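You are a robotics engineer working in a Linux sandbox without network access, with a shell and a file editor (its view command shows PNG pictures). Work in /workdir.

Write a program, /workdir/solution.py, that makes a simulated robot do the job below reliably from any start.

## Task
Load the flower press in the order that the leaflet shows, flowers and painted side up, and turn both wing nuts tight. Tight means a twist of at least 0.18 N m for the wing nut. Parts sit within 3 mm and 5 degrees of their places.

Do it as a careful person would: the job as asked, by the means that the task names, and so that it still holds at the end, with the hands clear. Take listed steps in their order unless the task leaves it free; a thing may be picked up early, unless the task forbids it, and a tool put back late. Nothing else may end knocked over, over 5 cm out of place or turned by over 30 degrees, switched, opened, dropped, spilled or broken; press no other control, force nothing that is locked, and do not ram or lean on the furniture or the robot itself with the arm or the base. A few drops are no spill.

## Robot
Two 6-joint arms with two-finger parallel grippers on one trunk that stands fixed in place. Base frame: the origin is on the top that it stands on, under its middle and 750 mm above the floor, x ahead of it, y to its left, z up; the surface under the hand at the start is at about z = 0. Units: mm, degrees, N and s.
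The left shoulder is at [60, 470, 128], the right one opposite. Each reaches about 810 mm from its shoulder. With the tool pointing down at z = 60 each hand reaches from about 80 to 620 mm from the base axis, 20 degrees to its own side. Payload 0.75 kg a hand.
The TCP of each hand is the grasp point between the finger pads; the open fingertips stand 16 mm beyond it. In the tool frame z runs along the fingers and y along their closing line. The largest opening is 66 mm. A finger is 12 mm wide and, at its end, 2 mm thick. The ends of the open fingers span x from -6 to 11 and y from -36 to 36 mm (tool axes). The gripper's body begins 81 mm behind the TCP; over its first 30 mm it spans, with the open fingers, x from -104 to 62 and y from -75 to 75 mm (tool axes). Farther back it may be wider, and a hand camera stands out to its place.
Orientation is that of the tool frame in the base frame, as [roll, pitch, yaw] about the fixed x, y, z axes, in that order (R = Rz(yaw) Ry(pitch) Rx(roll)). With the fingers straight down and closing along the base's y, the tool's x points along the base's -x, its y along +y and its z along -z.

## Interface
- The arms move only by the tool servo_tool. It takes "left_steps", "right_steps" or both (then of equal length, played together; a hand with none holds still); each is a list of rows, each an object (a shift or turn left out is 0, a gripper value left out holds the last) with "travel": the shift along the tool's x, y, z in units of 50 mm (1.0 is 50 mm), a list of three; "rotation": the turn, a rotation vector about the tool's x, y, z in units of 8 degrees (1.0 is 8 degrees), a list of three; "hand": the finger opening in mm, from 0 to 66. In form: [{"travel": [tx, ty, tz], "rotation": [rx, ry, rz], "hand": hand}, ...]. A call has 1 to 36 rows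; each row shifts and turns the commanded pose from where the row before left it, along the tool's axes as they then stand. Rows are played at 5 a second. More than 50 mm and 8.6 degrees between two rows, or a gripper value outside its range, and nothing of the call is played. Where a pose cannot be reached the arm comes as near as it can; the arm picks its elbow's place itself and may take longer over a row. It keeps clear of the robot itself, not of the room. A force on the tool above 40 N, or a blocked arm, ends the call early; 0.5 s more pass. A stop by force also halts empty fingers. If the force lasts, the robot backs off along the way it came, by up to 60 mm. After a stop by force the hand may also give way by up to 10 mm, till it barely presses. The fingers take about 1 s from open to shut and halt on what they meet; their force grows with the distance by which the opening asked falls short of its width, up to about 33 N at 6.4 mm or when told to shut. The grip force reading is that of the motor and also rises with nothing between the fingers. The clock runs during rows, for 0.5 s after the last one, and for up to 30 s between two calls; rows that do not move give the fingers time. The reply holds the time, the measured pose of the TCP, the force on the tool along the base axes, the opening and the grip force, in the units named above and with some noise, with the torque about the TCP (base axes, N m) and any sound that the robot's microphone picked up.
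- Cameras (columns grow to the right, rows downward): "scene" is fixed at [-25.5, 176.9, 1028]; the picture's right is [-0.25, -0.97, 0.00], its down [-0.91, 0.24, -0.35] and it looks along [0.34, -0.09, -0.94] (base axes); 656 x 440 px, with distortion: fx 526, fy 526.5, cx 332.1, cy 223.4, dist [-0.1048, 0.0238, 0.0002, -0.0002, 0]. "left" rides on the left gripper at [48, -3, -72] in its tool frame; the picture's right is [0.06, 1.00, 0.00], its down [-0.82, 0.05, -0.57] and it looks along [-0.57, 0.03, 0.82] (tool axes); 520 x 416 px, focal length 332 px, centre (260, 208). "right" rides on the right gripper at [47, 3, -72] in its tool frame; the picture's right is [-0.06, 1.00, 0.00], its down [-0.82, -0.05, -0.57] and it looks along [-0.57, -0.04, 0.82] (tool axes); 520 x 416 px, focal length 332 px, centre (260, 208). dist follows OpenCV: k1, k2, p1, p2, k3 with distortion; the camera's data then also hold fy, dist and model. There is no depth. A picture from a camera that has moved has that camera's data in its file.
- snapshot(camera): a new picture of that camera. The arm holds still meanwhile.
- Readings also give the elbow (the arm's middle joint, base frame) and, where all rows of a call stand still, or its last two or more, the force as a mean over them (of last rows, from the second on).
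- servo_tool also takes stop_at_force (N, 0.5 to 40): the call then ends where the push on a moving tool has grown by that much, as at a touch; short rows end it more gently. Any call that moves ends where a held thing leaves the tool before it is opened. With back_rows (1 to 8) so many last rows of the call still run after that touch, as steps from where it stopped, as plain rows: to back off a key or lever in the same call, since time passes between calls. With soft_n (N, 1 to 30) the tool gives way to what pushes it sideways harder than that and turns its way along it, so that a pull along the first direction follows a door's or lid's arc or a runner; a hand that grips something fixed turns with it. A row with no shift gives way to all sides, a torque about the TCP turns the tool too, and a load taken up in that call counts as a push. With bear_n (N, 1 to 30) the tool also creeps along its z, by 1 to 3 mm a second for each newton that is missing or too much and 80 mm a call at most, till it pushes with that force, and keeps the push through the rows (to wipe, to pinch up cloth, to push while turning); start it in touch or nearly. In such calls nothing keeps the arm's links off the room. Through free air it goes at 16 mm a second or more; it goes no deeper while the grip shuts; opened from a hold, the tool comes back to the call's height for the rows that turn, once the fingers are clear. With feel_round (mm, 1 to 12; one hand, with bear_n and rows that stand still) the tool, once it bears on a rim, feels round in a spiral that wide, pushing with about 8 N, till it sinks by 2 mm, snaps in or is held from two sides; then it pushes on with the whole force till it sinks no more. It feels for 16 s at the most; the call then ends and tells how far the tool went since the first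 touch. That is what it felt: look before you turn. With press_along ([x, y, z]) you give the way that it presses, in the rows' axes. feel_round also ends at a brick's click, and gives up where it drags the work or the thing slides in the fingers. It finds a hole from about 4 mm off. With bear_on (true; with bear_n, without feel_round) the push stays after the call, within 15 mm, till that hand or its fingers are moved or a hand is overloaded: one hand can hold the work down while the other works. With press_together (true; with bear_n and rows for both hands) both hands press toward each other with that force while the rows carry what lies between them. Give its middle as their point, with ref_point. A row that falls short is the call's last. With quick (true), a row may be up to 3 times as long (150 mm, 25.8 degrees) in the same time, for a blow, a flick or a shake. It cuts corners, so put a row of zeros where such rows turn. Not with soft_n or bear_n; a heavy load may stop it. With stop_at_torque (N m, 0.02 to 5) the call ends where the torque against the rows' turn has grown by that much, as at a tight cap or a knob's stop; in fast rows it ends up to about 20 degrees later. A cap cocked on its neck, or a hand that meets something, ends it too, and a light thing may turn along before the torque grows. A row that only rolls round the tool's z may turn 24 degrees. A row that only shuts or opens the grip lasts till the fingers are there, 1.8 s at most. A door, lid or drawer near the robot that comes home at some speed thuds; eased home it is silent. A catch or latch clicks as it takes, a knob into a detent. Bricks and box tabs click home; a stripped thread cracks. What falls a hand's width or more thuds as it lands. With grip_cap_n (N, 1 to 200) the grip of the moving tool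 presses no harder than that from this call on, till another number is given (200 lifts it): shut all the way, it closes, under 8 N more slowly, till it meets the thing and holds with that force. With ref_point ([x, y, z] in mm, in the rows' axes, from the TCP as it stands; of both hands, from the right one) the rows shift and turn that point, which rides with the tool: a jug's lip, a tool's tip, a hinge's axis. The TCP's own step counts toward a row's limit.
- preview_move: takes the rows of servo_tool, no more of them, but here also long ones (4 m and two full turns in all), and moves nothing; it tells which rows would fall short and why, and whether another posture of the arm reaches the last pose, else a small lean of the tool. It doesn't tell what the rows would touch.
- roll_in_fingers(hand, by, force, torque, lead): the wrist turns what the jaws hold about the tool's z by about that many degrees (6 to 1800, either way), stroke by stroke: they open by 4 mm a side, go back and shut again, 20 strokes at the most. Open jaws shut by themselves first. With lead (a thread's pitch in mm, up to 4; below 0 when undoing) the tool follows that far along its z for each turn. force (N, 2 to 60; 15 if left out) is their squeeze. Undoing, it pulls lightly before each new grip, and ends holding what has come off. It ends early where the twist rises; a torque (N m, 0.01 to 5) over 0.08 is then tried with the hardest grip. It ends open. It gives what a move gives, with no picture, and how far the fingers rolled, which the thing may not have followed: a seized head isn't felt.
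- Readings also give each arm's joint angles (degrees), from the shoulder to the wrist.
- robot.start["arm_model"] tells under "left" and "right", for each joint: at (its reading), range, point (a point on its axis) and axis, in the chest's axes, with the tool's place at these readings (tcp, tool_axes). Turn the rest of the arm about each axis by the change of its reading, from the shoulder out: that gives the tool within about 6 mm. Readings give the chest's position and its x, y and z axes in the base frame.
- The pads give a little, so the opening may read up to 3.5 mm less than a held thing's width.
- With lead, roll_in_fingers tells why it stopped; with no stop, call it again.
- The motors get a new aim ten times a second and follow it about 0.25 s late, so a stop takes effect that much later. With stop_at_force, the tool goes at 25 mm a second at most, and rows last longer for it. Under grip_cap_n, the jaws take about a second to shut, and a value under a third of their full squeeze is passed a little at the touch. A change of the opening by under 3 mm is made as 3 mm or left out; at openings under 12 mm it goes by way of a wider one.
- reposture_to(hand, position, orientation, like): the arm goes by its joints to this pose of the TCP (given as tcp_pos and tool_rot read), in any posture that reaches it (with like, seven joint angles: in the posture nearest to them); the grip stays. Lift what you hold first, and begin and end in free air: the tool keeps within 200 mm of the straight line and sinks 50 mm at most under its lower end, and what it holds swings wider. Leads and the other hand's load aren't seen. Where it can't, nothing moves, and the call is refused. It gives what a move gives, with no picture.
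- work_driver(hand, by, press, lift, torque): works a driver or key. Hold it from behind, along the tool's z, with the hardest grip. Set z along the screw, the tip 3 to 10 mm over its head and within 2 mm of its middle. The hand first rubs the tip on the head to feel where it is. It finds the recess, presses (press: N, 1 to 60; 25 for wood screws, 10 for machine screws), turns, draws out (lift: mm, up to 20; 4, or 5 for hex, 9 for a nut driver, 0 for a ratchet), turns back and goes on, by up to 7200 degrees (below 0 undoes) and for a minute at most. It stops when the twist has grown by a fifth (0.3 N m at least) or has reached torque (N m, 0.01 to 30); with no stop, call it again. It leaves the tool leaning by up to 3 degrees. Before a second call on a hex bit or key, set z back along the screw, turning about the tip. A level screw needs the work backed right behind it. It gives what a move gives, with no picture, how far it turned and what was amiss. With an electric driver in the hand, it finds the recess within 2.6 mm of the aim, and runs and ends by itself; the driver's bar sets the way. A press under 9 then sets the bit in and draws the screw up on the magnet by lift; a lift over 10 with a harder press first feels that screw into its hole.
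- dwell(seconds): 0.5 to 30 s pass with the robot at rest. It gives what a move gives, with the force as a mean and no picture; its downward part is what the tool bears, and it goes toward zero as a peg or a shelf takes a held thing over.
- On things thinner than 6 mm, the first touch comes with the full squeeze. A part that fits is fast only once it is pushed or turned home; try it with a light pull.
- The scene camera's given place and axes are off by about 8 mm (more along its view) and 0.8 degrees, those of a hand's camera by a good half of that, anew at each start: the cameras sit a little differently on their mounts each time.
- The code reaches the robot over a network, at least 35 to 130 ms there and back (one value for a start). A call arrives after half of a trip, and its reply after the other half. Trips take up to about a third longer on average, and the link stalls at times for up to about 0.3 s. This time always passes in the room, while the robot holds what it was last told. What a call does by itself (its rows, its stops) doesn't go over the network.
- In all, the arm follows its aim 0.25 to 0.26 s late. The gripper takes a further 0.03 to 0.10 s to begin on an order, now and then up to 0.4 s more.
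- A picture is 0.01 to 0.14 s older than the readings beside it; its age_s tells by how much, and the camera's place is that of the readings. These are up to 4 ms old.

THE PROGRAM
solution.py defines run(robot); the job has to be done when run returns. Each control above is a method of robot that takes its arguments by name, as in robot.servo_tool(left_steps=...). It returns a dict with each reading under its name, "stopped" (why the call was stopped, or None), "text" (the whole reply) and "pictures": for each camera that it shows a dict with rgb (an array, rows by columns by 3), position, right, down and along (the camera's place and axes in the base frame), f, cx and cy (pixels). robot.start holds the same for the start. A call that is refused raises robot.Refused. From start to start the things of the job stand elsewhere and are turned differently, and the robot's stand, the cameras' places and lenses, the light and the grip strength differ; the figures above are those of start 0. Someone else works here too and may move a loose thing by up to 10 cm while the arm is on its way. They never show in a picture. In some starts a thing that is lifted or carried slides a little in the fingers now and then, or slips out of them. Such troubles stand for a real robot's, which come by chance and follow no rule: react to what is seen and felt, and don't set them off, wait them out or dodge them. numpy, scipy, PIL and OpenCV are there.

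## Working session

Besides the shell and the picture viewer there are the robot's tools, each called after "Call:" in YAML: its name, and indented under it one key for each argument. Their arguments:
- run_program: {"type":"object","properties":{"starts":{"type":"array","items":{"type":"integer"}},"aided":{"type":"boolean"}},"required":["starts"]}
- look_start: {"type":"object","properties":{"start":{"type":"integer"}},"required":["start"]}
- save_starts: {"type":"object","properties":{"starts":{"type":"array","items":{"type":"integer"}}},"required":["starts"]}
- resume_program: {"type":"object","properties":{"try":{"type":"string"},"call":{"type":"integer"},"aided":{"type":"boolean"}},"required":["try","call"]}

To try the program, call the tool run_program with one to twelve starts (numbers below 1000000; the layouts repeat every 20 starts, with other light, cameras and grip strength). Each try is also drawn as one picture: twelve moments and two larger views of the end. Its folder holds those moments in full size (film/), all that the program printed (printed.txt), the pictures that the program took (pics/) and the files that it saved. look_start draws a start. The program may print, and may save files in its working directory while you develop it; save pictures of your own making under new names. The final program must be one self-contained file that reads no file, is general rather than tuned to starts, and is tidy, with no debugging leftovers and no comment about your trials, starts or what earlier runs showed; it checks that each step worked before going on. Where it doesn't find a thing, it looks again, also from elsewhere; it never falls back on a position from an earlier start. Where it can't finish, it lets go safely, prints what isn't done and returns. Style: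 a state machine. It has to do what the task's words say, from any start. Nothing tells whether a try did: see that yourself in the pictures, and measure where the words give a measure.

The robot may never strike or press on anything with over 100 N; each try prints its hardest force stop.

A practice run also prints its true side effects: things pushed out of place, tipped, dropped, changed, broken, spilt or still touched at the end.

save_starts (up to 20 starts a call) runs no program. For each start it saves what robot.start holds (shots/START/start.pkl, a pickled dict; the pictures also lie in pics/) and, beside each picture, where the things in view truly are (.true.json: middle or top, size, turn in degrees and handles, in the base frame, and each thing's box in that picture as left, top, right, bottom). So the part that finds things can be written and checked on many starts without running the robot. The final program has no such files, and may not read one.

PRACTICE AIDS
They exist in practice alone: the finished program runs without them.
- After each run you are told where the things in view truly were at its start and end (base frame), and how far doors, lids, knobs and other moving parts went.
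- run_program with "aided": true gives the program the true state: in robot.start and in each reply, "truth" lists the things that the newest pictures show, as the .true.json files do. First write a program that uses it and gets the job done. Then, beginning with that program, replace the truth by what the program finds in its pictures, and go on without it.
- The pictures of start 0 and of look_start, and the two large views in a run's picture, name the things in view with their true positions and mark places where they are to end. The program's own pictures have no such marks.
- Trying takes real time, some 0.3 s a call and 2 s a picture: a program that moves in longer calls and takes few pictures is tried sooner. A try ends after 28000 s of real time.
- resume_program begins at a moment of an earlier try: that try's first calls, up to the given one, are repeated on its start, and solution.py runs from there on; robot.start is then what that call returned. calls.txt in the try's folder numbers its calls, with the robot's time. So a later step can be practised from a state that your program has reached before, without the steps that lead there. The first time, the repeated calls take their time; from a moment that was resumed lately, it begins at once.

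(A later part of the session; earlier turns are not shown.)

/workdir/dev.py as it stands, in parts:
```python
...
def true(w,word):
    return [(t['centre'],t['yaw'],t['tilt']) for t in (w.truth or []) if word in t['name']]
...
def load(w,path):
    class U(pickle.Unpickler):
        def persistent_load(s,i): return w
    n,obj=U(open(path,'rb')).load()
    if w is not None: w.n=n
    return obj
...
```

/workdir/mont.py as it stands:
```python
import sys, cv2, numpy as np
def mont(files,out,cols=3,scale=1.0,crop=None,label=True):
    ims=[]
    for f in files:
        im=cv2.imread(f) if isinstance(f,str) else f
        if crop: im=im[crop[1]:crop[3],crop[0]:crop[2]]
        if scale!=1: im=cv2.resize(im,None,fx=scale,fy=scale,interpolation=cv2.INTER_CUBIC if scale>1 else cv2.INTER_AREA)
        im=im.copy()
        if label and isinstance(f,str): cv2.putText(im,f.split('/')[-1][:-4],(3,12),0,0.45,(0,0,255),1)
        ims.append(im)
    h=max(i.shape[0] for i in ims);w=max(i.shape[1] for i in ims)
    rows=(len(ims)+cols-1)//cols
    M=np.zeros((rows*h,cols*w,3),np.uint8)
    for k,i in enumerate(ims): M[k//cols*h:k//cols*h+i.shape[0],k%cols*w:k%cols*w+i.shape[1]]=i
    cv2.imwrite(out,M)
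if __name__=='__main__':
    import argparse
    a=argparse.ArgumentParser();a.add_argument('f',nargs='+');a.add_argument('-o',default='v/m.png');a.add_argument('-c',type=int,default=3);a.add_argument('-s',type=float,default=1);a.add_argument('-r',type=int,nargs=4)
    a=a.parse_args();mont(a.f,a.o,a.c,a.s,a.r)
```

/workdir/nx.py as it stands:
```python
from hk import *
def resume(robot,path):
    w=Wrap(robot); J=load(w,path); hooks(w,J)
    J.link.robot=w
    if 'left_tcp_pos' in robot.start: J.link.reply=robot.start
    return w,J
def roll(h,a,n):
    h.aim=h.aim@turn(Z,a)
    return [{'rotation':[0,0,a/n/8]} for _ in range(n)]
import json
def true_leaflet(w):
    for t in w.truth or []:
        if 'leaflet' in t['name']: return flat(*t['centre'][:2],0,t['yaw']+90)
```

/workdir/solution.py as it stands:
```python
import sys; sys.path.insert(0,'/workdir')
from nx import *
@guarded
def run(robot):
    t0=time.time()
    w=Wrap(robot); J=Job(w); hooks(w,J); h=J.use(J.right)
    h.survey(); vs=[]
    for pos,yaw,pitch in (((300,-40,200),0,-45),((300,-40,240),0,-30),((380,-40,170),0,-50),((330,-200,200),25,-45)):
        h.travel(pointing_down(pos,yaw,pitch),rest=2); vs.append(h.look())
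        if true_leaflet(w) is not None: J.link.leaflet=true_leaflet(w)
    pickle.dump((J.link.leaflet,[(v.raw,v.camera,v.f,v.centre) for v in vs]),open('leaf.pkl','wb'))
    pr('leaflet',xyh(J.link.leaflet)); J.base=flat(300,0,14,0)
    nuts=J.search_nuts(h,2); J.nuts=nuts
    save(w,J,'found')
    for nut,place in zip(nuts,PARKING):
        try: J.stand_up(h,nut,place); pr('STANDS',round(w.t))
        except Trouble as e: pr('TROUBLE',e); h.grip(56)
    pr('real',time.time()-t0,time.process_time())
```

```bash
cd /workdir && python3 - <<'E'
import json,glob,numpy as np
for s in range(20):
    T={}
    for f in glob.glob(f'shots/{s}/pics/*.true.json'):
        for t in json.load(open(f))['things']:
            T[(t['name'],tuple(t['centre']))]=t
    if s==0: print(sorted({n for n,c in T}))
    o=[]
    for (n,c),t in T.items():
        if 'base' in n: o.append(f"{c[:2]} yaw {t['yaw']} dL {np.hypot(c[0]-60,c[1]-470):.0f} dR {np.hypot(c[0]-60,c[1]+470):.0f}")
    for (n,c),t in T.items():
        if 'spacer' in n or 'washer' in n: o.append(f"{n[:2]}{tuple(int(x) for x in c)}t{t['tilt']}")
    print(s,*o)
E
ls runs | tail -5; ls runs/032_start0; grep -il "side eff" -r runs --include=*.txt | head -3
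```

```text
['blotter tray', 'bobbin spacer', 'corrugated card', 'daisy blotter', 'fern blotter', 'flower press base', 'lavender blotter', 'painted top board', 'washer', 'wing nut']
0 (343.0, -36.0) yaw 4.0 dL 580 dR 518 bo(344, 447, 12)t0 wa(247, -350, 15)t0 bo(390, 429, 12)t0 wa(302, -350, 15)t0
1 (374.0, -65.0) yaw -160.0 dL 620 dR 512 bo(386, 401, 7)t0 wa(241, -423, 15)t0 bo(310, 334, 12)t0 wa(296, -423, 15)t0
2 (304.0, 21.0) yaw -134.0 dL 511 dR 548 bo(297, 450, 12)t0 wa(247, -350, 15)t0 bo(429, 502, 7)t0 wa(302, -350, 15)t0
3 (294.0, -68.0) yaw 74.0 dL 587 dR 465 bo(465, 400, 7)t0 wa(247, -450, 15)t0 bo(386, 370, 12)t0 wa(302, -450, 15)t0
4 (277.0, 19.0) yaw -30.0 dL 500 dR 535 bo(293, 418, 12)t0 wa(245, -388, 15)t0 bo(377, 435, 12)t0 wa(300, -388, 15)t0
5 (285.0, 87.0) yaw -153.0 dL 444 dR 601 bo(290, 449, 12)t0 wa(247, -350, 15)t0 bo(401, 465, 12)t0 wa(302, -350, 15)t0
6 (274.0, 21.0) yaw -9.0 dL 497 dR 536 bo(336, 476, 12)t0 wa(239, -341, 15)t0 bo(379, 490, 12)t0 wa(294, -342, 15)t0
7 (282.0, -72.0) yaw -148.0 dL 586 dR 456 bo(287, 350, 12)t0 wa(242, -420, 15)t0 bo(344, 340, 12)t0 wa(297, -423, 15)t0
8 (270.0, -50.0) yaw -148.0 dL 561 dR 470 bo(328, 390, 12)t0 wa(247, -400, 15)t0 bo(332, 348, 12)t0 wa(302, -400, 15)t0
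9 (295.0, -61.0) yaw 151.0 dL 581 dR 472 bo(294, 340, 12)t0 wa(248, -425, 15)t0 bo(374, 400, 7)t0 wa(303, -426, 15)t0
10 (295.0, -10.0) yaw -177.0 dL 534 dR 517 bo(298, 352, 12)t0 wa(247, -450, 15)t0 bo(388, 370, 12)t0 wa(302, -450, 15)t0
11 (269.0, 21.0) yaw 122.0 dL 495 dR 534 bo(340, 448, 12)t0 wa(247, -350, 15)t0 bo(293, 501, 7)t0 wa(302, -350, 15)t0
12 (350.0, 10.0) yaw 46.0 dL 544 dR 561 bo(299, 399, 12)t0 wa(247, -450, 15)t0 bo(341, 380, 12)t0 wa(302, -450, 15)t0
13 (339.0, 128.0) yaw 20.0 dL 441 dR 660 bo(297, 450, 12)t0 wa(247, -350, 15)t0 bo(374, 500, 7)t0 wa(302, -350, 15)t0
14 (322.0, -85.0) yaw 44.0 dL 614 dR 466 wa(235, -448, 15)t0 bo(335, 380, 12)t0 wa(290, -451, 15)t0
15 (391.0, -31.0) yaw -24.0 dL 600 dR 550 bo(345, 402, 7)t0 wa(250, -463, 15)t0 bo(414, 400, 7)t0 wa(305, -460, 15)t0
16 (386.0, 17.0) yaw -155.0 dL 558 dR 586 bo(290, 411, 12)t0 wa(247, -350, 15)t0 bo(344, 429, 12)t0 wa(302, -350, 15)t0
17 (270.0, -114.0) yaw -30.0 dL 621 dR 413 bo(291, 335, 12)t0 wa(249, -463, 15)t0 bo(392, 358, 12)t0 wa(304, -462, 15)t0
18 (263.0, -46.0) yaw -41.0 dL 554 dR 470 bo(295, 352, 12)t0 wa(247, -450, 15)t0 bo(346, 369, 12)t0 wa(302, -450, 15)t0
19 (351.0, -71.0) yaw 116.0 dL 614 dR 494 bo(295, 361, 12)t0 wa(229, -441, 15)t0 bo(375, 356, 12)t0 wa(284, -446, 15)t0
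030_start6
031_start6
032_start0
032_start13
032_start15
calls.txt
film
film.png
leaf.pkl
out.txt
pics
printed.txt
rec.pkl
solution.py
start.pkl
```

```bash
cd /workdir && for r in 028 029 030 031; do echo "== $r"; cat runs/${r}_start6/solution.py; cut -c1-220 runs/${r}_start6/out.txt | head -70; done
```

```text
== 028
import sys; sys.path.insert(0,'/workdir')
from nx import *
@guarded
def run(robot):
    t0=time.time()
    w,J=resume(robot,'/workdir/runs/027_start6/ck_hold.pkl'); h=J.right
    held=frame(UPSIDE_DOWN,(0,0,-4.))
    for i in range(20):
        v=h.look(); f=v.held('nut',held,(2,2,2,2,2,10)); held=f.pose
        nut=h.pose@held; err=rd(held)[5]
        pr(i,round(w.t,1),'q6',round(h.q[5],1),rd(held),round(f.share,2),'nut',nut[:3,3],ntrue(w)[:1],true(w,'base'))
        if nut[2,3]<67.2+16.5+1.2: break
        sweep=150-h.q[5]
        st=h.play(roll(h,-err,1)+[{'hand':0.}]+roll(h,sweep,int(np.ceil(abs(sweep)/22))),stop_at_torque=0.15); r=J.link.reply
        pr('    ',st,r['right_wrist_torque'],r['right_wrist_force'],r['right_gripper_width'],round(h.q[5],1))
        if st: break
        h.play([{'hand':48.}]+roll(h,-180,8))
        held=frame(UPSIDE_DOWN,held[:3,3]*[0,0,1])
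    J.held=held
    save(w,J,'down')
    pr('real',time.time()-t0,time.process_time())
0 0 q6 75.3 [-0.09 -0.47 -2.65  1.82  1.41 -1.03] 0.92 nut [206.57  13.27  88.91] [([209.0, 13.0, 85.0], -92.0, 0)] [([277.0, 10.0, 41.0], -2.0, 0)]
     None [-0.06, 0.13, 0.05] [-0.9, -4.1, -0.4] 31.4 150.4
1 732.9 q6 -28.2 [ 0.22 -0.91 -9.79 -0.96 -1.02  0.68] 0.92 nut [206.81  12.62  91.11] [([209.0, 13.0, 85.0], -167.0, 0)] [([277.0, 10.0, 41.0], -3.0, 0)]
     None [-0.21, 0.14, 0.06] [1.5, 3.5, 0.1] 30.4 148.4
2 739.9 q6 -30.9 [ 1.22 -0.69 -9.92 -1.12 -1.23  0.25] 0.93 nut [207.3   10.7   90.67] [([209.0, 12.0, 84.0], 15.0, 0)] [([277.0, 9.0, 41.0], -2.0, 0)]
     None [-0.25, 0.02, 0.03] [1.7, 4.3, 0.3] 29.8 149.0
3 747.1 q6 -29.7 [ -0.94  -1.76 -11.06  -1.29  -1.51   3.26] 0.93 nut [207.09  12.72  90.09] [([209.0, 14.0, 84.0], -163.0, 0)] [([277.0, 10.0, 41.0], -3.0, 0)]
     None [-0.23, 0.25, 0.01] [1.2, 2.6, -0.1] 30.2 145.4
4 753.7 q6 -33.6 [  0.94  -0.43 -10.08  -1.19  -1.25   0.83] 0.9 nut [207.6   11.14  89.52] [([209.0, 12.0, 83.0], 18.0, 0)] [([277.0, 9.0, 41.0], -3.0, 0)]
     None [-0.12, 0.13, 0.04] [2.5, 2.7, -0.9] 30.1 148.2
5 760.0 q6 -30.7 [ -0.93  -1.38 -11.78  -1.25  -1.62   2.3 ] 0.93 nut [207.3   12.67  88.92] [([209.0, 14.0, 83.0], -163.0, 0)] [([277.0, 10.0, 41.0], -3.0, 0)]
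     None [-0.25, 0.3, 0.05] [1.4, 3.0, 0.7] 30.2 146.2
6 766.1 q6 -32.6 [  2.19  -1.13 -11.14  -1.19  -1.53   1.01] 0.9 nut [207.84  10.22  88.62] [([210.0, 11.0, 82.0], 17.0, 0)] [([278.0, 8.0, 41.0], -2.0, 0)]
     None [0.15, 0.45, 0.01] [1.5, -1.7, 0.9] 28.6 148.1
7 772.3 q6 -30.7 [  0.32  -1.89 -11.33  -0.97  -1.56   1.12] 0.89 nut [207.33  12.25  88.  ] [([209.0, 13.0, 82.0], -164.0, 0)] [([277.0, 9.0, 41.0], -3.0, 0)]
     None [0.05, 0.27, 0.01] [0.0, 0.0, -0.4] 30.2 147.4
8 778.2 q6 -31.1 [ 1.39 -0.06 -9.75 -1.02 -1.42  1.27] 0.9 nut [207.41  11.17  87.62] [([209.0, 12.0, 81.0], 16.0, 0)] [([277.0, 8.0, 41.0], -3.0, 0)]
     None [0.24, 0.37, 0.0] [0.4, -2.5, -0.9] 29.0 147.5
9 784.7 q6 -31.7 [-0.04 -2.12 -9.59 -1.13 -1.7   0.83] 0.91 nut [207.54  12.15  87.04] [([209.0, 13.0, 81.0], -164.0, 0)] [([277.0, 9.0, 41.0], -3.0, 0)]
     None [0.06, 0.24, 0.06] [0.3, 0.3, -1.4] 30.6 148.5
10 791.1 q6 -30.4 [ 2.88 -0.86 -8.07 -0.72 -1.25  0.53] 0.93 nut [207.52  10.93  86.78] [([209.0, 12.0, 80.0], 15.0, 0)] [([277.0, 8.0, 41.0], -3.0, 0)]
     None [0.05, 0.21, 0.06] [2.6, 4.4, 1.1] 30.4 148.1
11 797.7 q6 -30.5 [-0.08 -0.59 -7.37 -0.93 -1.34 -1.39] 0.92 nut [207.22  12.72  86.15] [([209.0, 13.0, 80.0], -167.0, 0)] [([277.0, 9.0, 41.0], -4.0, 0)]
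     None [0.13, 0.15, 0.07] [-1.2, -9.5, 0.5] 30.6 150.3
12 805.2 q6 -28.6 [ 1.46 -0.68 -8.5  -0.99 -1.46  0.99] 0.93 nut [207.57  10.75  85.56] [([209.0, 12.0, 79.0], 13.0, 0)] [([277.0, 8.0, 41.0], -3.0, 0)]
     None [-0.23, 0.48, 0.93] [4.1, 4.5, 0.7] 30.2 142.4
13 811.3 q6 -31.1 [-1.96 -1.21 -8.65 -1.25 -1.43  7.67] 0.9 nut [206.95  13.46  85.23] [([209.0, 15.0, 79.0], -157.0, 0)] [([277.0, 10.0, 41.0], -4.0, 0)]
     stopped in row 5 (right hand): the held thing left the tool; the commanded pose is now the measured one [-0.18, 0.02, -0.02] [1.2, 4.5, 0.3] 0.0 9.7
checkpoint down call 400 t 814.3
real 583.9146173000336 3.147239067
== 029
import sys; sys.path.insert(0,'/workdir')
from nx import *
@guarded
def run(robot):
    t0=time.time()
    w,J=resume(robot,'/workdir/runs/027_start6/ck_hold.pkl'); h=J.right
    nut=J.nut_on(h,apply(levelled(J.base,0,0),-X*HOLE_X))
    turned=0
    while True:
        nut=J.meet_nut(h,nut)
        err=wrap(heading(h.pose)-heading(nut),180)
        sweep=120-h.q[5]-err
        if turned+sweep>11.3*180: break
        st=h.play(h.roll(err)+[{'hand':0.}]+h.roll(sweep)+[{},{'hand':46.}]+h.roll(-180),stop_at_torque=0.25); r=J.link.reply
        turned+=sweep; nut=nut@flat(0,0,-sweep/360,-sweep)
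        pr('    ',round(turned),st,round(time.time()-t0))
        if st: break
    J.nut=nut
    save(w,J,'down')
    pr('real',time.time()-t0,time.process_time())
nut 731 [206.69  12.12  90.76  88.16   0.62  -0.19] 0.75 48.0 [([209.0, 13.0, 85.0], -92.0, 0), ([556.0, -272.0, 6.0], -34.0, 114)]
 meet 749 q6 -104 [  0.53  -1.75  -1.65   1.61   0.7  179.74] 0.93 67.0 [207.59  12.99  91.74] [([209.0, 13.0, 85.0], -93.0, 0)] [([277.0, 10.0, 41.0], -3.0, 0)]
 meet 756 q6 -104 [ -0.27  -0.33   1.75   0.98   0.23 179.95] 0.94 68.0 [207.74  12.82  91.38] [([209.0, 13.0, 85.0], -93.0, 0)] [([277.0, 10.0, 41.0], -3.0, 0)]
     224 None 200
 meet 769 q6 -60 [  -0.83    0.37    4.48   -1.62    0.23 -177.13] 0.94 68.0 [207.64  12.74  90.74] [([209.0, 13.0, 84.0], 47.0, 0)] [([277.0, 10.0, 41.0], -3.0, 0)]
     407 None 294
 meet 775 q6 -59 [1.01 0.87 5.08 0.45 1.01 1.9 ] 0.92 66.0 [208.05  11.68  90.33] [([209.0, 12.0, 84.0], -135.0, 0)] [([277.0, 9.0, 41.0], -3.0, 0)]
     588 None 339
 meet 781 q6 -60 [0.84 0.82 6.29 0.63 1.   1.82] 0.9 65.0 [207.6   12.35  89.93] [([209.0, 13.0, 83.0], 46.0, 0)] [([277.0, 9.0, 41.0], -3.0, 0)]
     770 None 387
 meet 786 q6 -60 [ 0.37 -0.47  6.3   0.2   1.06  2.31] 0.92 66.0 [207.68  12.14  89.11] [([209.0, 13.0, 83.0], -134.0, 0)] [([277.0, 9.0, 41.0], -3.0, 0)]
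     952 None 437
 meet 792 q6 -60 [ 0.21 -0.02  7.1   0.09  1.11  3.63] 0.93 67.0 [207.56  12.88  88.72] [([209.0, 13.0, 82.0], 47.0, 0)] [([277.0, 10.0, 41.0], -3.0, 0)]
     1136 None 494
 meet 812 q6 -60 [   0.35   -1.38    0.1    -1.2    -0.28 -178.4 ] 0.87 62.0 [207.71  12.84  88.21] [([209.0, 13.0, 82.0], -135.0, 0)] [([277.0, 9.0, 41.0], -3.0, 0)]
     1317 None 652
 meet 817 q6 -60 [0.45 0.73 3.98 0.11 0.81 1.93] 0.86 63.0 [207.67  12.24  87.83] [([209.0, 13.0, 81.0], 45.0, 0)] [([277.0, 9.0, 41.0], -3.0, 0)]
     1499 None 694
 meet 823 q6 -60 [-0.02 -0.76  3.89 -0.11  0.98  0.56] 0.93 69.0 [207.41  13.69  87.32] [([209.0, 14.0, 81.0], -135.0, 0)] [([277.0, 10.0, 41.0], -4.0, 0)]
     1679 None 735
 meet 829 q6 -60 [ 0.98  0.43  4.72 -0.12  1.28  1.17] 0.86 63.0 [207.33  13.68  86.98] [([209.0, 14.0, 80.0], 45.0, 0)] [([277.0, 10.0, 41.0], -4.0, 0)]
     1861 None 776
 meet 834 q6 -60 [-0.42 -0.17  4.7  -0.2   0.99  3.33] 0.92 67.0 [207.41  13.48  86.42] [([209.0, 14.0, 80.0], -133.0, 0)] [([277.0, 10.0, 41.0], -4.0, 0)]
checkpoint down call 396 t 834.2
real 776.7858407497406 3.270691263
== 030
import sys; sys.path.insert(0,'/workdir')
from nx import *
@guarded
def run(robot):
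    t0=time.time()
    w,J=resume(robot,'/workdir/runs/029_start6/ck_down.pkl'); h=J.right; nut=J.nut
    err=wrap(heading(h.pose)-heading(nut),180); sweep=150-h.q[5]-err
    st=h.play(h.roll(err)+[{'hand':0.}]+h.roll(sweep)+[{},{'hand':46.}]+h.roll(-180),stop_at_torque=0.25)
    nut=nut@flat(0,0,-sweep/360,-sweep); pr('turned',1861+sweep,st)
    nut=J.meet_nut(h,nut); J.nut=nut
    err=wrap(heading(h.pose)-heading(nut),180)
    h.play(h.roll(err)+[{'hand':0.}]+h.roll(80))
    save(w,J,'near'); q0=h.q[5]; c=0
    for i in range(40):
        a=6 if i==0 or tq<.1 else 2.5
        h.play(h.roll(a)); c+=a; r=J.link.reply; tq=r['right_wrist_torque'][2]*1
        pr(c,round(h.q[5]-q0,1),r['right_wrist_torque'],r['right_wrist_force'],r['right_gripper_width'],[l for l in r['text'].split('\n') if 'sound' in l or 'heard' in l])
        if tq>.1: h.look(); pr('   ',ntrue(w)[:1],true(w,'base'))
        if tq>1.0 or r['right_gripper_width']<25: break
    h.grip(46); h.look(); pr('open',h.q[5]-q0,ntrue(w)[:1],true(w,'base'))
    pr('real',time.time()-t0,time.process_time())
turned 2074.374698124648 None
 meet 840 q6 -30 [1.42 0.63 6.42 0.41 1.28 2.63] 0.92 66.0 [207.32  12.25  85.99] [([209.0, 13.0, 79.0], 16.0, 0)] [([277.0, 9.0, 41.0], -3.0, 0)]
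checkpoint near call 399 t 842.4
6 5.9 [-0.21, -0.22, 0.11] [2.1, 2.2, 0.1] 35.5 []
    [([209.0, 14.0, 79.0], -69.0, 0)] [([277.0, 10.0, 41.0], -4.0, 0)]
8.5 8.4 [-0.17, -0.25, 0.12] [0.8, 1.3, -0.6] 35.5 []
    [([209.0, 14.0, 79.0], -72.0, 0)] [([277.0, 10.0, 41.0], -4.0, 0)]
11.0 10.6 [-0.11, -0.22, 0.06] [0.8, -0.3, 0.2] 35.5 []
17.0 16.2 [-0.19, -0.19, 0.16] [0.4, 0.1, -0.1] 35.5 []
    [([209.0, 14.0, 79.0], -80.0, 0)] [([277.0, 10.0, 41.0], -4.0, 0)]
19.5 19.2 [-0.21, 0.04, 0.1] [1.4, 3.2, 0.5] 35.5 []
22.0 21.4 [-0.24, 0.07, 0.14] [1.4, 3.0, 0.7] 35.5 []
    [([209.0, 14.0, 79.0], -85.0, 0)] [([277.0, 10.0, 41.0], -4.0, 0)]
24.5 23.6 [-0.27, -0.14, 0.19] [0.7, 1.1, 0.0] 35.5 []
    [([209.0, 14.0, 79.0], -87.0, 0)] [([277.0, 10.0, 41.0], -4.0, 0)]
27.0 26.0 [-0.21, 0.09, 0.19] [1.4, 2.7, 0.4] 35.5 []
    [([209.0, 14.0, 79.0], -89.0, 0)] [([277.0, 10.0, 41.0], -4.0, 0)]
29.5 28.4 [-0.33, 0.12, 0.23] [1.6, 2.9, 2.0] 35.5 []
    [([209.0, 14.0, 79.0], -92.0, 0)] [([277.0, 10.0, 41.0], -4.0, 0)]
32.0 30.8 [-0.34, 0.13, 0.21] [1.9, 3.7, 2.6] 35.5 []
    [([209.0, 14.0, 79.0], -94.0, 0)] [([277.0, 10.0, 41.0], -4.0, 0)]
34.5 33.0 [-0.24, -0.09, 0.27] [1.4, 1.0, 0.5] 35.5 []
    [([209.0, 14.0, 79.0], -96.0, 0)] [([277.0, 10.0, 41.0], -4.0, 0)]
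37.0 35.7 [-0.32, 0.15, 0.26] [1.2, 7.2, 2.8] 35.5 []
    [([209.0, 14.0, 79.0], -99.0, 0)] [([277.0, 10.0, 41.0], -4.0, 0)]
39.5 37.6 [-0.23, -0.03, 0.3] [1.6, 1.4, 0.2] 35.5 []
    [([209.0, 14.0, 79.0], -101.0, 0)] [([277.0, 10.0, 41.0], -4.0, 0)]
42.0 40.4 [-0.28, 0.14, 0.31] [2.6, 3.7, 2.5] 35.5 []
    [([209.0, 14.0, 79.0], -103.0, 0)] [([277.0, 10.0, 41.0], -4.0, 0)]
44.5 42.7 [-0.24, -0.04, 0.36] [0.7, 2.1, -0.3] 35.5 []
    [([209.0, 15.0, 79.0], -105.0, 0)] [([277.0, 10.0, 41.0], -4.0, 0)]
47.0 45.4 [-0.2, 0.14, 0.29] [2.5, 4.3, -0.4] 35.5 []
    [([209.0, 15.0, 79.0], -105.0, 0)] [([277.0, 10.0, 41.0], -4.0, 0)]
49.5 47.8 [0.18, -0.16, 0.34] [-1.7, -5.5, -0.1] 35.4 []
    [([209.0, 15.0, 79.0], -105.0, 0)] [([277.0, 10.0, 41.0], -4.0, 0)]
52.0 50.6 [0.2, 0.03, 0.27] [-0.9, -2.0, -0.9] 35.4 []
    [([209.0, 15.0, 79.0], -106.0, 0)] [([277.0, 10.0, 41.0], -4.0, 0)]
54.5 53.1 [0.22, -0.16, 0.24] [-0.2, -1.4, 0.0] 35.2 []
    [([209.0, 15.0, 79.0], -106.0, 0)] [([277.0, 10.0, 41.0], -4.0, 0)]
57.0 56.3 [-0.09, -0.04, 0.18] [0.6, 1.4, 0.0] 34.6 []
    [([209.0, 15.0, 79.0], -106.0, 0)] [([277.0, 10.0, 41.0], -4.0, 0)]
59.5 59.2 [0.18, 0.04, 0.11] [1.4, 3.1, -0.2] 34.2 []
    [([209.0, 15.0, 79.0], -106.0, 0)] [([277.0, 10.0, 41.0], -4.0, 0)]
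62.0 63.2 [-0.08, 0.04, -0.23] [-1.5, 3.3, -0.1] 31.0 []
68.0 64.3 [0.13, 0.02, -0.08] [-1.1, -2.7, 0.0] 6.2 []
open 64.0108350200322 [([211.0, -1.0, 79.0], -95.0, 0)] [([279.0, 1.0, 41.0], 2.0, 0)]
real 291.5598907470703 2.149411155
== 031
import sys; sys.path.insert(0,'/workdir')
from nx import *
@guarded
def run(robot):
    t0=time.time()
    w,J=resume(robot,'/workdir/runs/030_start6/ck_near.pkl'); h=J.right; nut=J.nut@flat(0,0,0,-80)
    def rep(tag):
        r=J.link.reply; pr(tag,round(h.q[5],1),r['right_wrist_torque'],r['right_wrist_force'],r['right_gripper_width'],[l for l in r['text'].split('\n') if not l.startswith(('left','right','chest','time'))])
        return r['right_wrist_torque'][2]
    for depth,off in ((-6,0),(-11,0),(8,90)):
        h.grip(48)
        if off: h.play(h.roll(-off))
        for _ in range(2):
            z=(inv(h.pose)@nut)[2,3]
            if z-depth>1: h.sink(h.chain.inverse(h.aim,h.q)-BAND_MIDDLE,z-depth,rows=3)
            elif depth-z>1: h.rise(h.chain.inverse(h.aim,h.q)-BAND_MIDDLE,depth-z)
        v=h.look(); f=v.held('nut',inv(h.pose)@nut,(2,2,1,1,1,8)); nut=h.pose@f.pose
        pr('depth',depth,rd(f.pose),round(f.share,2),ntrue(w)[:1],true(w,'base'))
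        err=wrap(heading(h.pose)-heading(nut)-off,180)
        h.play(h.roll(err)+[{'hand':0.}]); q0=h.q[5]
        if depth==-6:
            h.play(h.roll(70,6),stop_at_torque=0.12); rep('stop')
        peak=0
        for i in range(20):
            h.play(h.roll(7)); tq=rep('  ')
            peak=max(peak,tq)
            if tq>.75 or tq<peak-.07: break
        h.look(); pr('  end',ntrue(w)[:1],true(w,'base'))
        if off: break
        h.play(h.roll(q0+10-h.q[5],10)); rep(' back')
        nut=nut@flat(0,0,0,q0-h.q[5])
    pr('real',time.time()-t0,time.process_time())
depth -6 [ 0.46 -0.93 -7.5   0.26  0.33 -0.6 ] 0.88 [([209.0, 14.0, 79.0], -63.0, 0)] [([277.0, 10.0, 41.0], -4.0, 0)]
stop 78.5 [-0.2, -0.07, -0.19] [-0.2, 4.5, 1.3] 31.0 ['stopped in row 6 (right hand): the torque grew by the amount asked; the commanded pose is now the measured one']
   82.3 [-0.01, 0.1, 0.28] [1.1, 2.6, 0.2] 31.0 []
   88.8 [0.07, 0.04, 0.36] [-0.5, -4.8, -0.1] 31.0 []
   95.4 [-0.08, 0.15, 0.36] [-0.4, 0.0, -0.2] 31.0 []
   103.8 [-0.07, 0.13, 0.19] [2.1, 3.3, 0.2] 31.0 []
  end [([211.0, 13.0, 79.0], -120.0, 0)] [([277.0, -1.0, 41.0], -12.0, 0)]
 back 59.4 [0.16, -0.05, -0.08] [0.8, 0.6, -0.1] 31.0 []
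depth -11 [  0.43  -1.01 -11.42   1.     0.69  -1.45] 0.89 [([211.0, 13.0, 79.0], -76.0, 0)] [([279.0, 7.0, 41.0], -5.0, 0)]
   66.3 [0.06, 0.12, 0.09] [-2.3, -5.9, -0.1] 29.8 []
   73.2 [0.28, 0.05, 0.15] [-0.5, -5.3, 1.7] 29.1 []
   80.1 [-0.06, 0.16, 0.2] [1.8, 4.9, 7.7] 28.8 []
   86.3 [0.34, -0.09, 0.25] [0.0, -3.5, 2.0] 28.8 []
   93.3 [0.36, 0.08, 0.3] [-1.3, -6.7, 2.3] 28.8 []
   99.5 [0.17, 0.14, 0.37] [1.1, -0.3, 5.9] 28.8 []
   106.6 [0.29, -0.01, 0.4] [-0.8, -3.5, 2.9] 28.6 []
   113.1 [-0.03, -0.04, 0.45] [1.8, 5.7, 4.9] 28.5 []
   120.8 [0.07, -0.01, 0.34] [-1.8, -3.8, 0.2] 28.5 []
  end [([204.0, 15.0, 80.0], -129.0, 2)] [([269.0, -7.0, 42.0], -18.0, 2)]
 back 73.0 [0.1, -0.09, -0.07] [-5.4, -8.7, 2.1] 28.5 []
depth 8 [  1.14   0.59   2.95   0.21   0.66 -87.06] 0.38 [([204.0, 16.0, 79.0], -82.0, 0)] [([268.0, -6.0, 41.0], -19.0, 0)]
   -13.6 [-0.19, 0.09, 0.0] [1.4, 7.2, 0.2] 12.2 []
   -7.1 [-0.15, 0.09, 0.08] [3.0, 15.3, 0.8] 11.8 []
   -0.3 [0.11, 0.05, 0.07] [0.8, 2.3, -0.1] 11.8 []
   6.8 [-0.12, 0.23, 0.11] [2.3, 9.6, 0.2] 11.8 []
   13.6 [0.06, 0.16, 0.1] [-0.3, 0.7, -0.2] 12.0 []
   20.4 [-0.16, -0.02, 0.2] [3.1, 12.0, 0.4] 12.0 []
   27.5 [0.12, 0.06, 0.13] [2.6, 8.1, -0.6] 12.0 []
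   33.8 [0.04, 0.02, 0.17] [3.0, 8.8, 0.6] 12.0 []
   40.5 [0.08, 0.04, 0.27] [2.5, 7.2, -0.6] 12.2 []
   47.6 [0.09, 0.14, 0.3] [3.2, 8.0, 0.8] 12.2 []
   54.5 [0.05, 0.1, 0.29] [1.9, 6.6, 0.3] 12.2 []
   61.5 [0.12, 0.05, 0.25] [2.2, 6.6, -4.1] 12.2 []
   68.6 [-0.03, 0.06, 0.28] [3.0, 8.2, -3.8] 12.2 []
   75.5 [0.03, 0.06, 0.24] [2.6, 7.6, -2.9] 12.2 []
   82.6 [-0.01, 0.06, 0.23] [3.7, 10.0, -2.6] 12.3 []
   89.8 [-0.04, 0.04, 0.18] [3.9, 12.6, -2.1] 12.2 []
  end [([212.0, 15.0, 81.0], -175.0, 1)] [([243.0, -45.0, 42.0], -63.0, 1)]
real 328.36277961730957 1.317279534
```

```bash
cd /workdir && cat runs/023_start6/solution.py; grep -E "laid|ringed" runs/019_start6/out.txt runs/02[0-3]*/out.txt | cut -c1-200; ls runs/023_start6/pics | head -50 | tr '\n' ' '
```

```text
import sys; sys.path.insert(0,'/workdir')
from hk import *
@guarded
def run(robot):
    t0=time.time()
    w=Wrap(robot); J=load(w,'/workdir/runs/019_start6/ck_plates.pkl'); hooks(w,J); J.link.reply=robot.start if 'left_tcp_pos' in robot.start else J.link.reply
    for kind in ('spacer','washer'):
        for end in (1,-1): J.lay_ring(kind,end)
    J.left.stand_by(); J.right.stand_by(); J.left.look()
    save(w,J,'rings'); pr('real',time.time()-t0,time.process_time())
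runs/019_start6/out.txt:laid card 168 [ 0.84 -1.04 -0.35  0.19 -0.01  0.25] 0.85 123 card [272.66   5.73  14.2   -0.56   0.  ]
runs/019_start6/out.txt:laid lavender 215 [ 1.12  1.5   1.69  0.16  0.01 -0.16] 0.94 135 lavender [271.12   7.16  14.2   -0.77   0.  ]
runs/019_start6/out.txt:laid card 249 [ 0.79 -2.13 -0.97  0.26 -0.02 -0.08] 0.89 128 card [272.8    7.32  14.2   -0.77   0.  ]
runs/019_start6/out.txt:laid fern 289 [ 0.6   0.41  1.68  0.14  0.   -0.11] 0.96 138 fern [271.98   9.86  14.2   -0.86   0.  ]
runs/019_start6/out.txt:laid card 329 [ 0.88 -1.27 -0.97  0.28  0.01 -0.39] 0.92 133 card [273.36   9.45  14.2   -0.61   0.  ]
runs/019_start6/out.txt:laid daisy 362 [ 1.15  1.32  1.63  0.19  0.01 -0.19] 0.93 134 daisy [272.32  11.12  14.2   -1.01   0.  ]
runs/019_start6/out.txt:laid card 410 [ 0.81 -1.78 -1.32  0.28 -0.01 -0.09] 0.92 132 card [273.59  10.84  14.2   -0.74   0.  ]
runs/019_start6/out.txt:laid board 458 [ 0.47  0.98  1.1   0.2  -0.01  0.03] 0.88 127 board [272.56  11.61  14.2   -0.91   0.  ]
runs/022_start6/out.txt:ringed 510 [([344.0, 10.0, 60.0], 110.0, 0), ([374.0, 489.0, 12.0], 180.0, 0)] [([276.0, 12.0, 41.0], -1.0, 0)]
runs/022_start6/out.txt:ringed 556 [([344.0, 9.0, 60.0], 111.0, 0), ([208.0, 11.0, 60.0], -95.0, 0)] [([276.0, 11.0, 41.0], 0.0, 0)]
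runs/022_start6/out.txt:ringed 612 [([239.0, -341.0, 15.0], -92.0, 0), ([345.0, 11.0, 67.0], 152.0, 0)] [([276.0, 11.0, 41.0], 0.0, 0)]
runs/022_start6/out.txt:ringed 695 [([207.0, 11.0, 79.0], 140.0, 59), ([345.0, 11.0, 67.0], 152.0, 0)] [([276.0, 11.0, 41.0], 0.0, 0)]
runs/023_start6/out.txt:ringed 516 [([345.0, 10.0, 60.0], 65.0, 0), ([381.0, 498.0, 12.0], 179.0, 0)] [([277.0, 12.0, 41.0], -1.0, 0)]
runs/023_start6/out.txt:ringed 576 [([345.0, 10.0, 60.0], 65.0, 0), ([209.0, 13.0, 60.0], -113.0, 0)] [([277.0, 12.0, 41.0], -1.0, 0)]
runs/023_start6/out.txt:ringed 621 [([240.0, -342.0, 15.0], -92.0, 0), ([346.0, 11.0, 67.0], 156.0, 0)] [([277.0, 12.0, 41.0], -1.0, 0)]
runs/023_start6/out.txt:ringed 673 [([209.0, 14.0, 67.0], 157.0, 0), ([346.0, 10.0, 67.0], 157.0, 0)] [([277.0, 12.0, 41.0], -1.0, 0)]
266_left.json 266_left.png 268_left.json 268_left.png 270_left.json 270_left.png 272_left.json 272_left.png 282_left.json 282_left.png 283_right.json 283_right.png 292_left.json 292_left.png 296_left.json 296_left.png 298_left.json 298_left.png 300_left.json 300_left.png 302_left.json 302_left.png 304_left.json 304_left.png 314_left.json 314_left.png 315_right.json 315_right.png 323_left.json 323_left.png 327_left.json 327_left.png 330_right.json 330_right.png 332_right.json 332_right.png 334_right.json 334_right.png 344_right.json 344_right.png 345_left.json 345_left.png 348_right.json 348_right.png 352_right.json 352_right.png 354_right.json 354_right.png 356_right.json 356_right.png 
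```

```bash
cd /workdir && ls runs/023_start6/pics/*.png | xargs -n1 basename | tr '\n' ' '; d=runs/023_start6/pics; ls runs/022_start6/pics/*.png | tail -4 | xargs -n1 basename; f=$(ls runs/022_start6/pics/*.png | tail -2); python3 mont.py $d/296_left.png $d/327_left.png $d/352_right.png $d/345_left.png $f -o v/m.png -c 3 -s 1
```

```text
266_left.png 268_left.png 270_left.png 272_left.png 282_left.png 283_right.png 292_left.png 296_left.png 298_left.png 300_left.png 302_left.png 304_left.png 314_left.png 315_right.png 323_left.png 327_left.png 330_right.png 332_right.png 334_right.png 344_right.png 345_left.png 348_right.png 352_right.png 354_right.png 356_right.png 358_right.png 369_right.png 370_left.png 376_right.png 380_right.png 382_left.png 383_left.png
389_right.png
393_right.png
396_left.png
```

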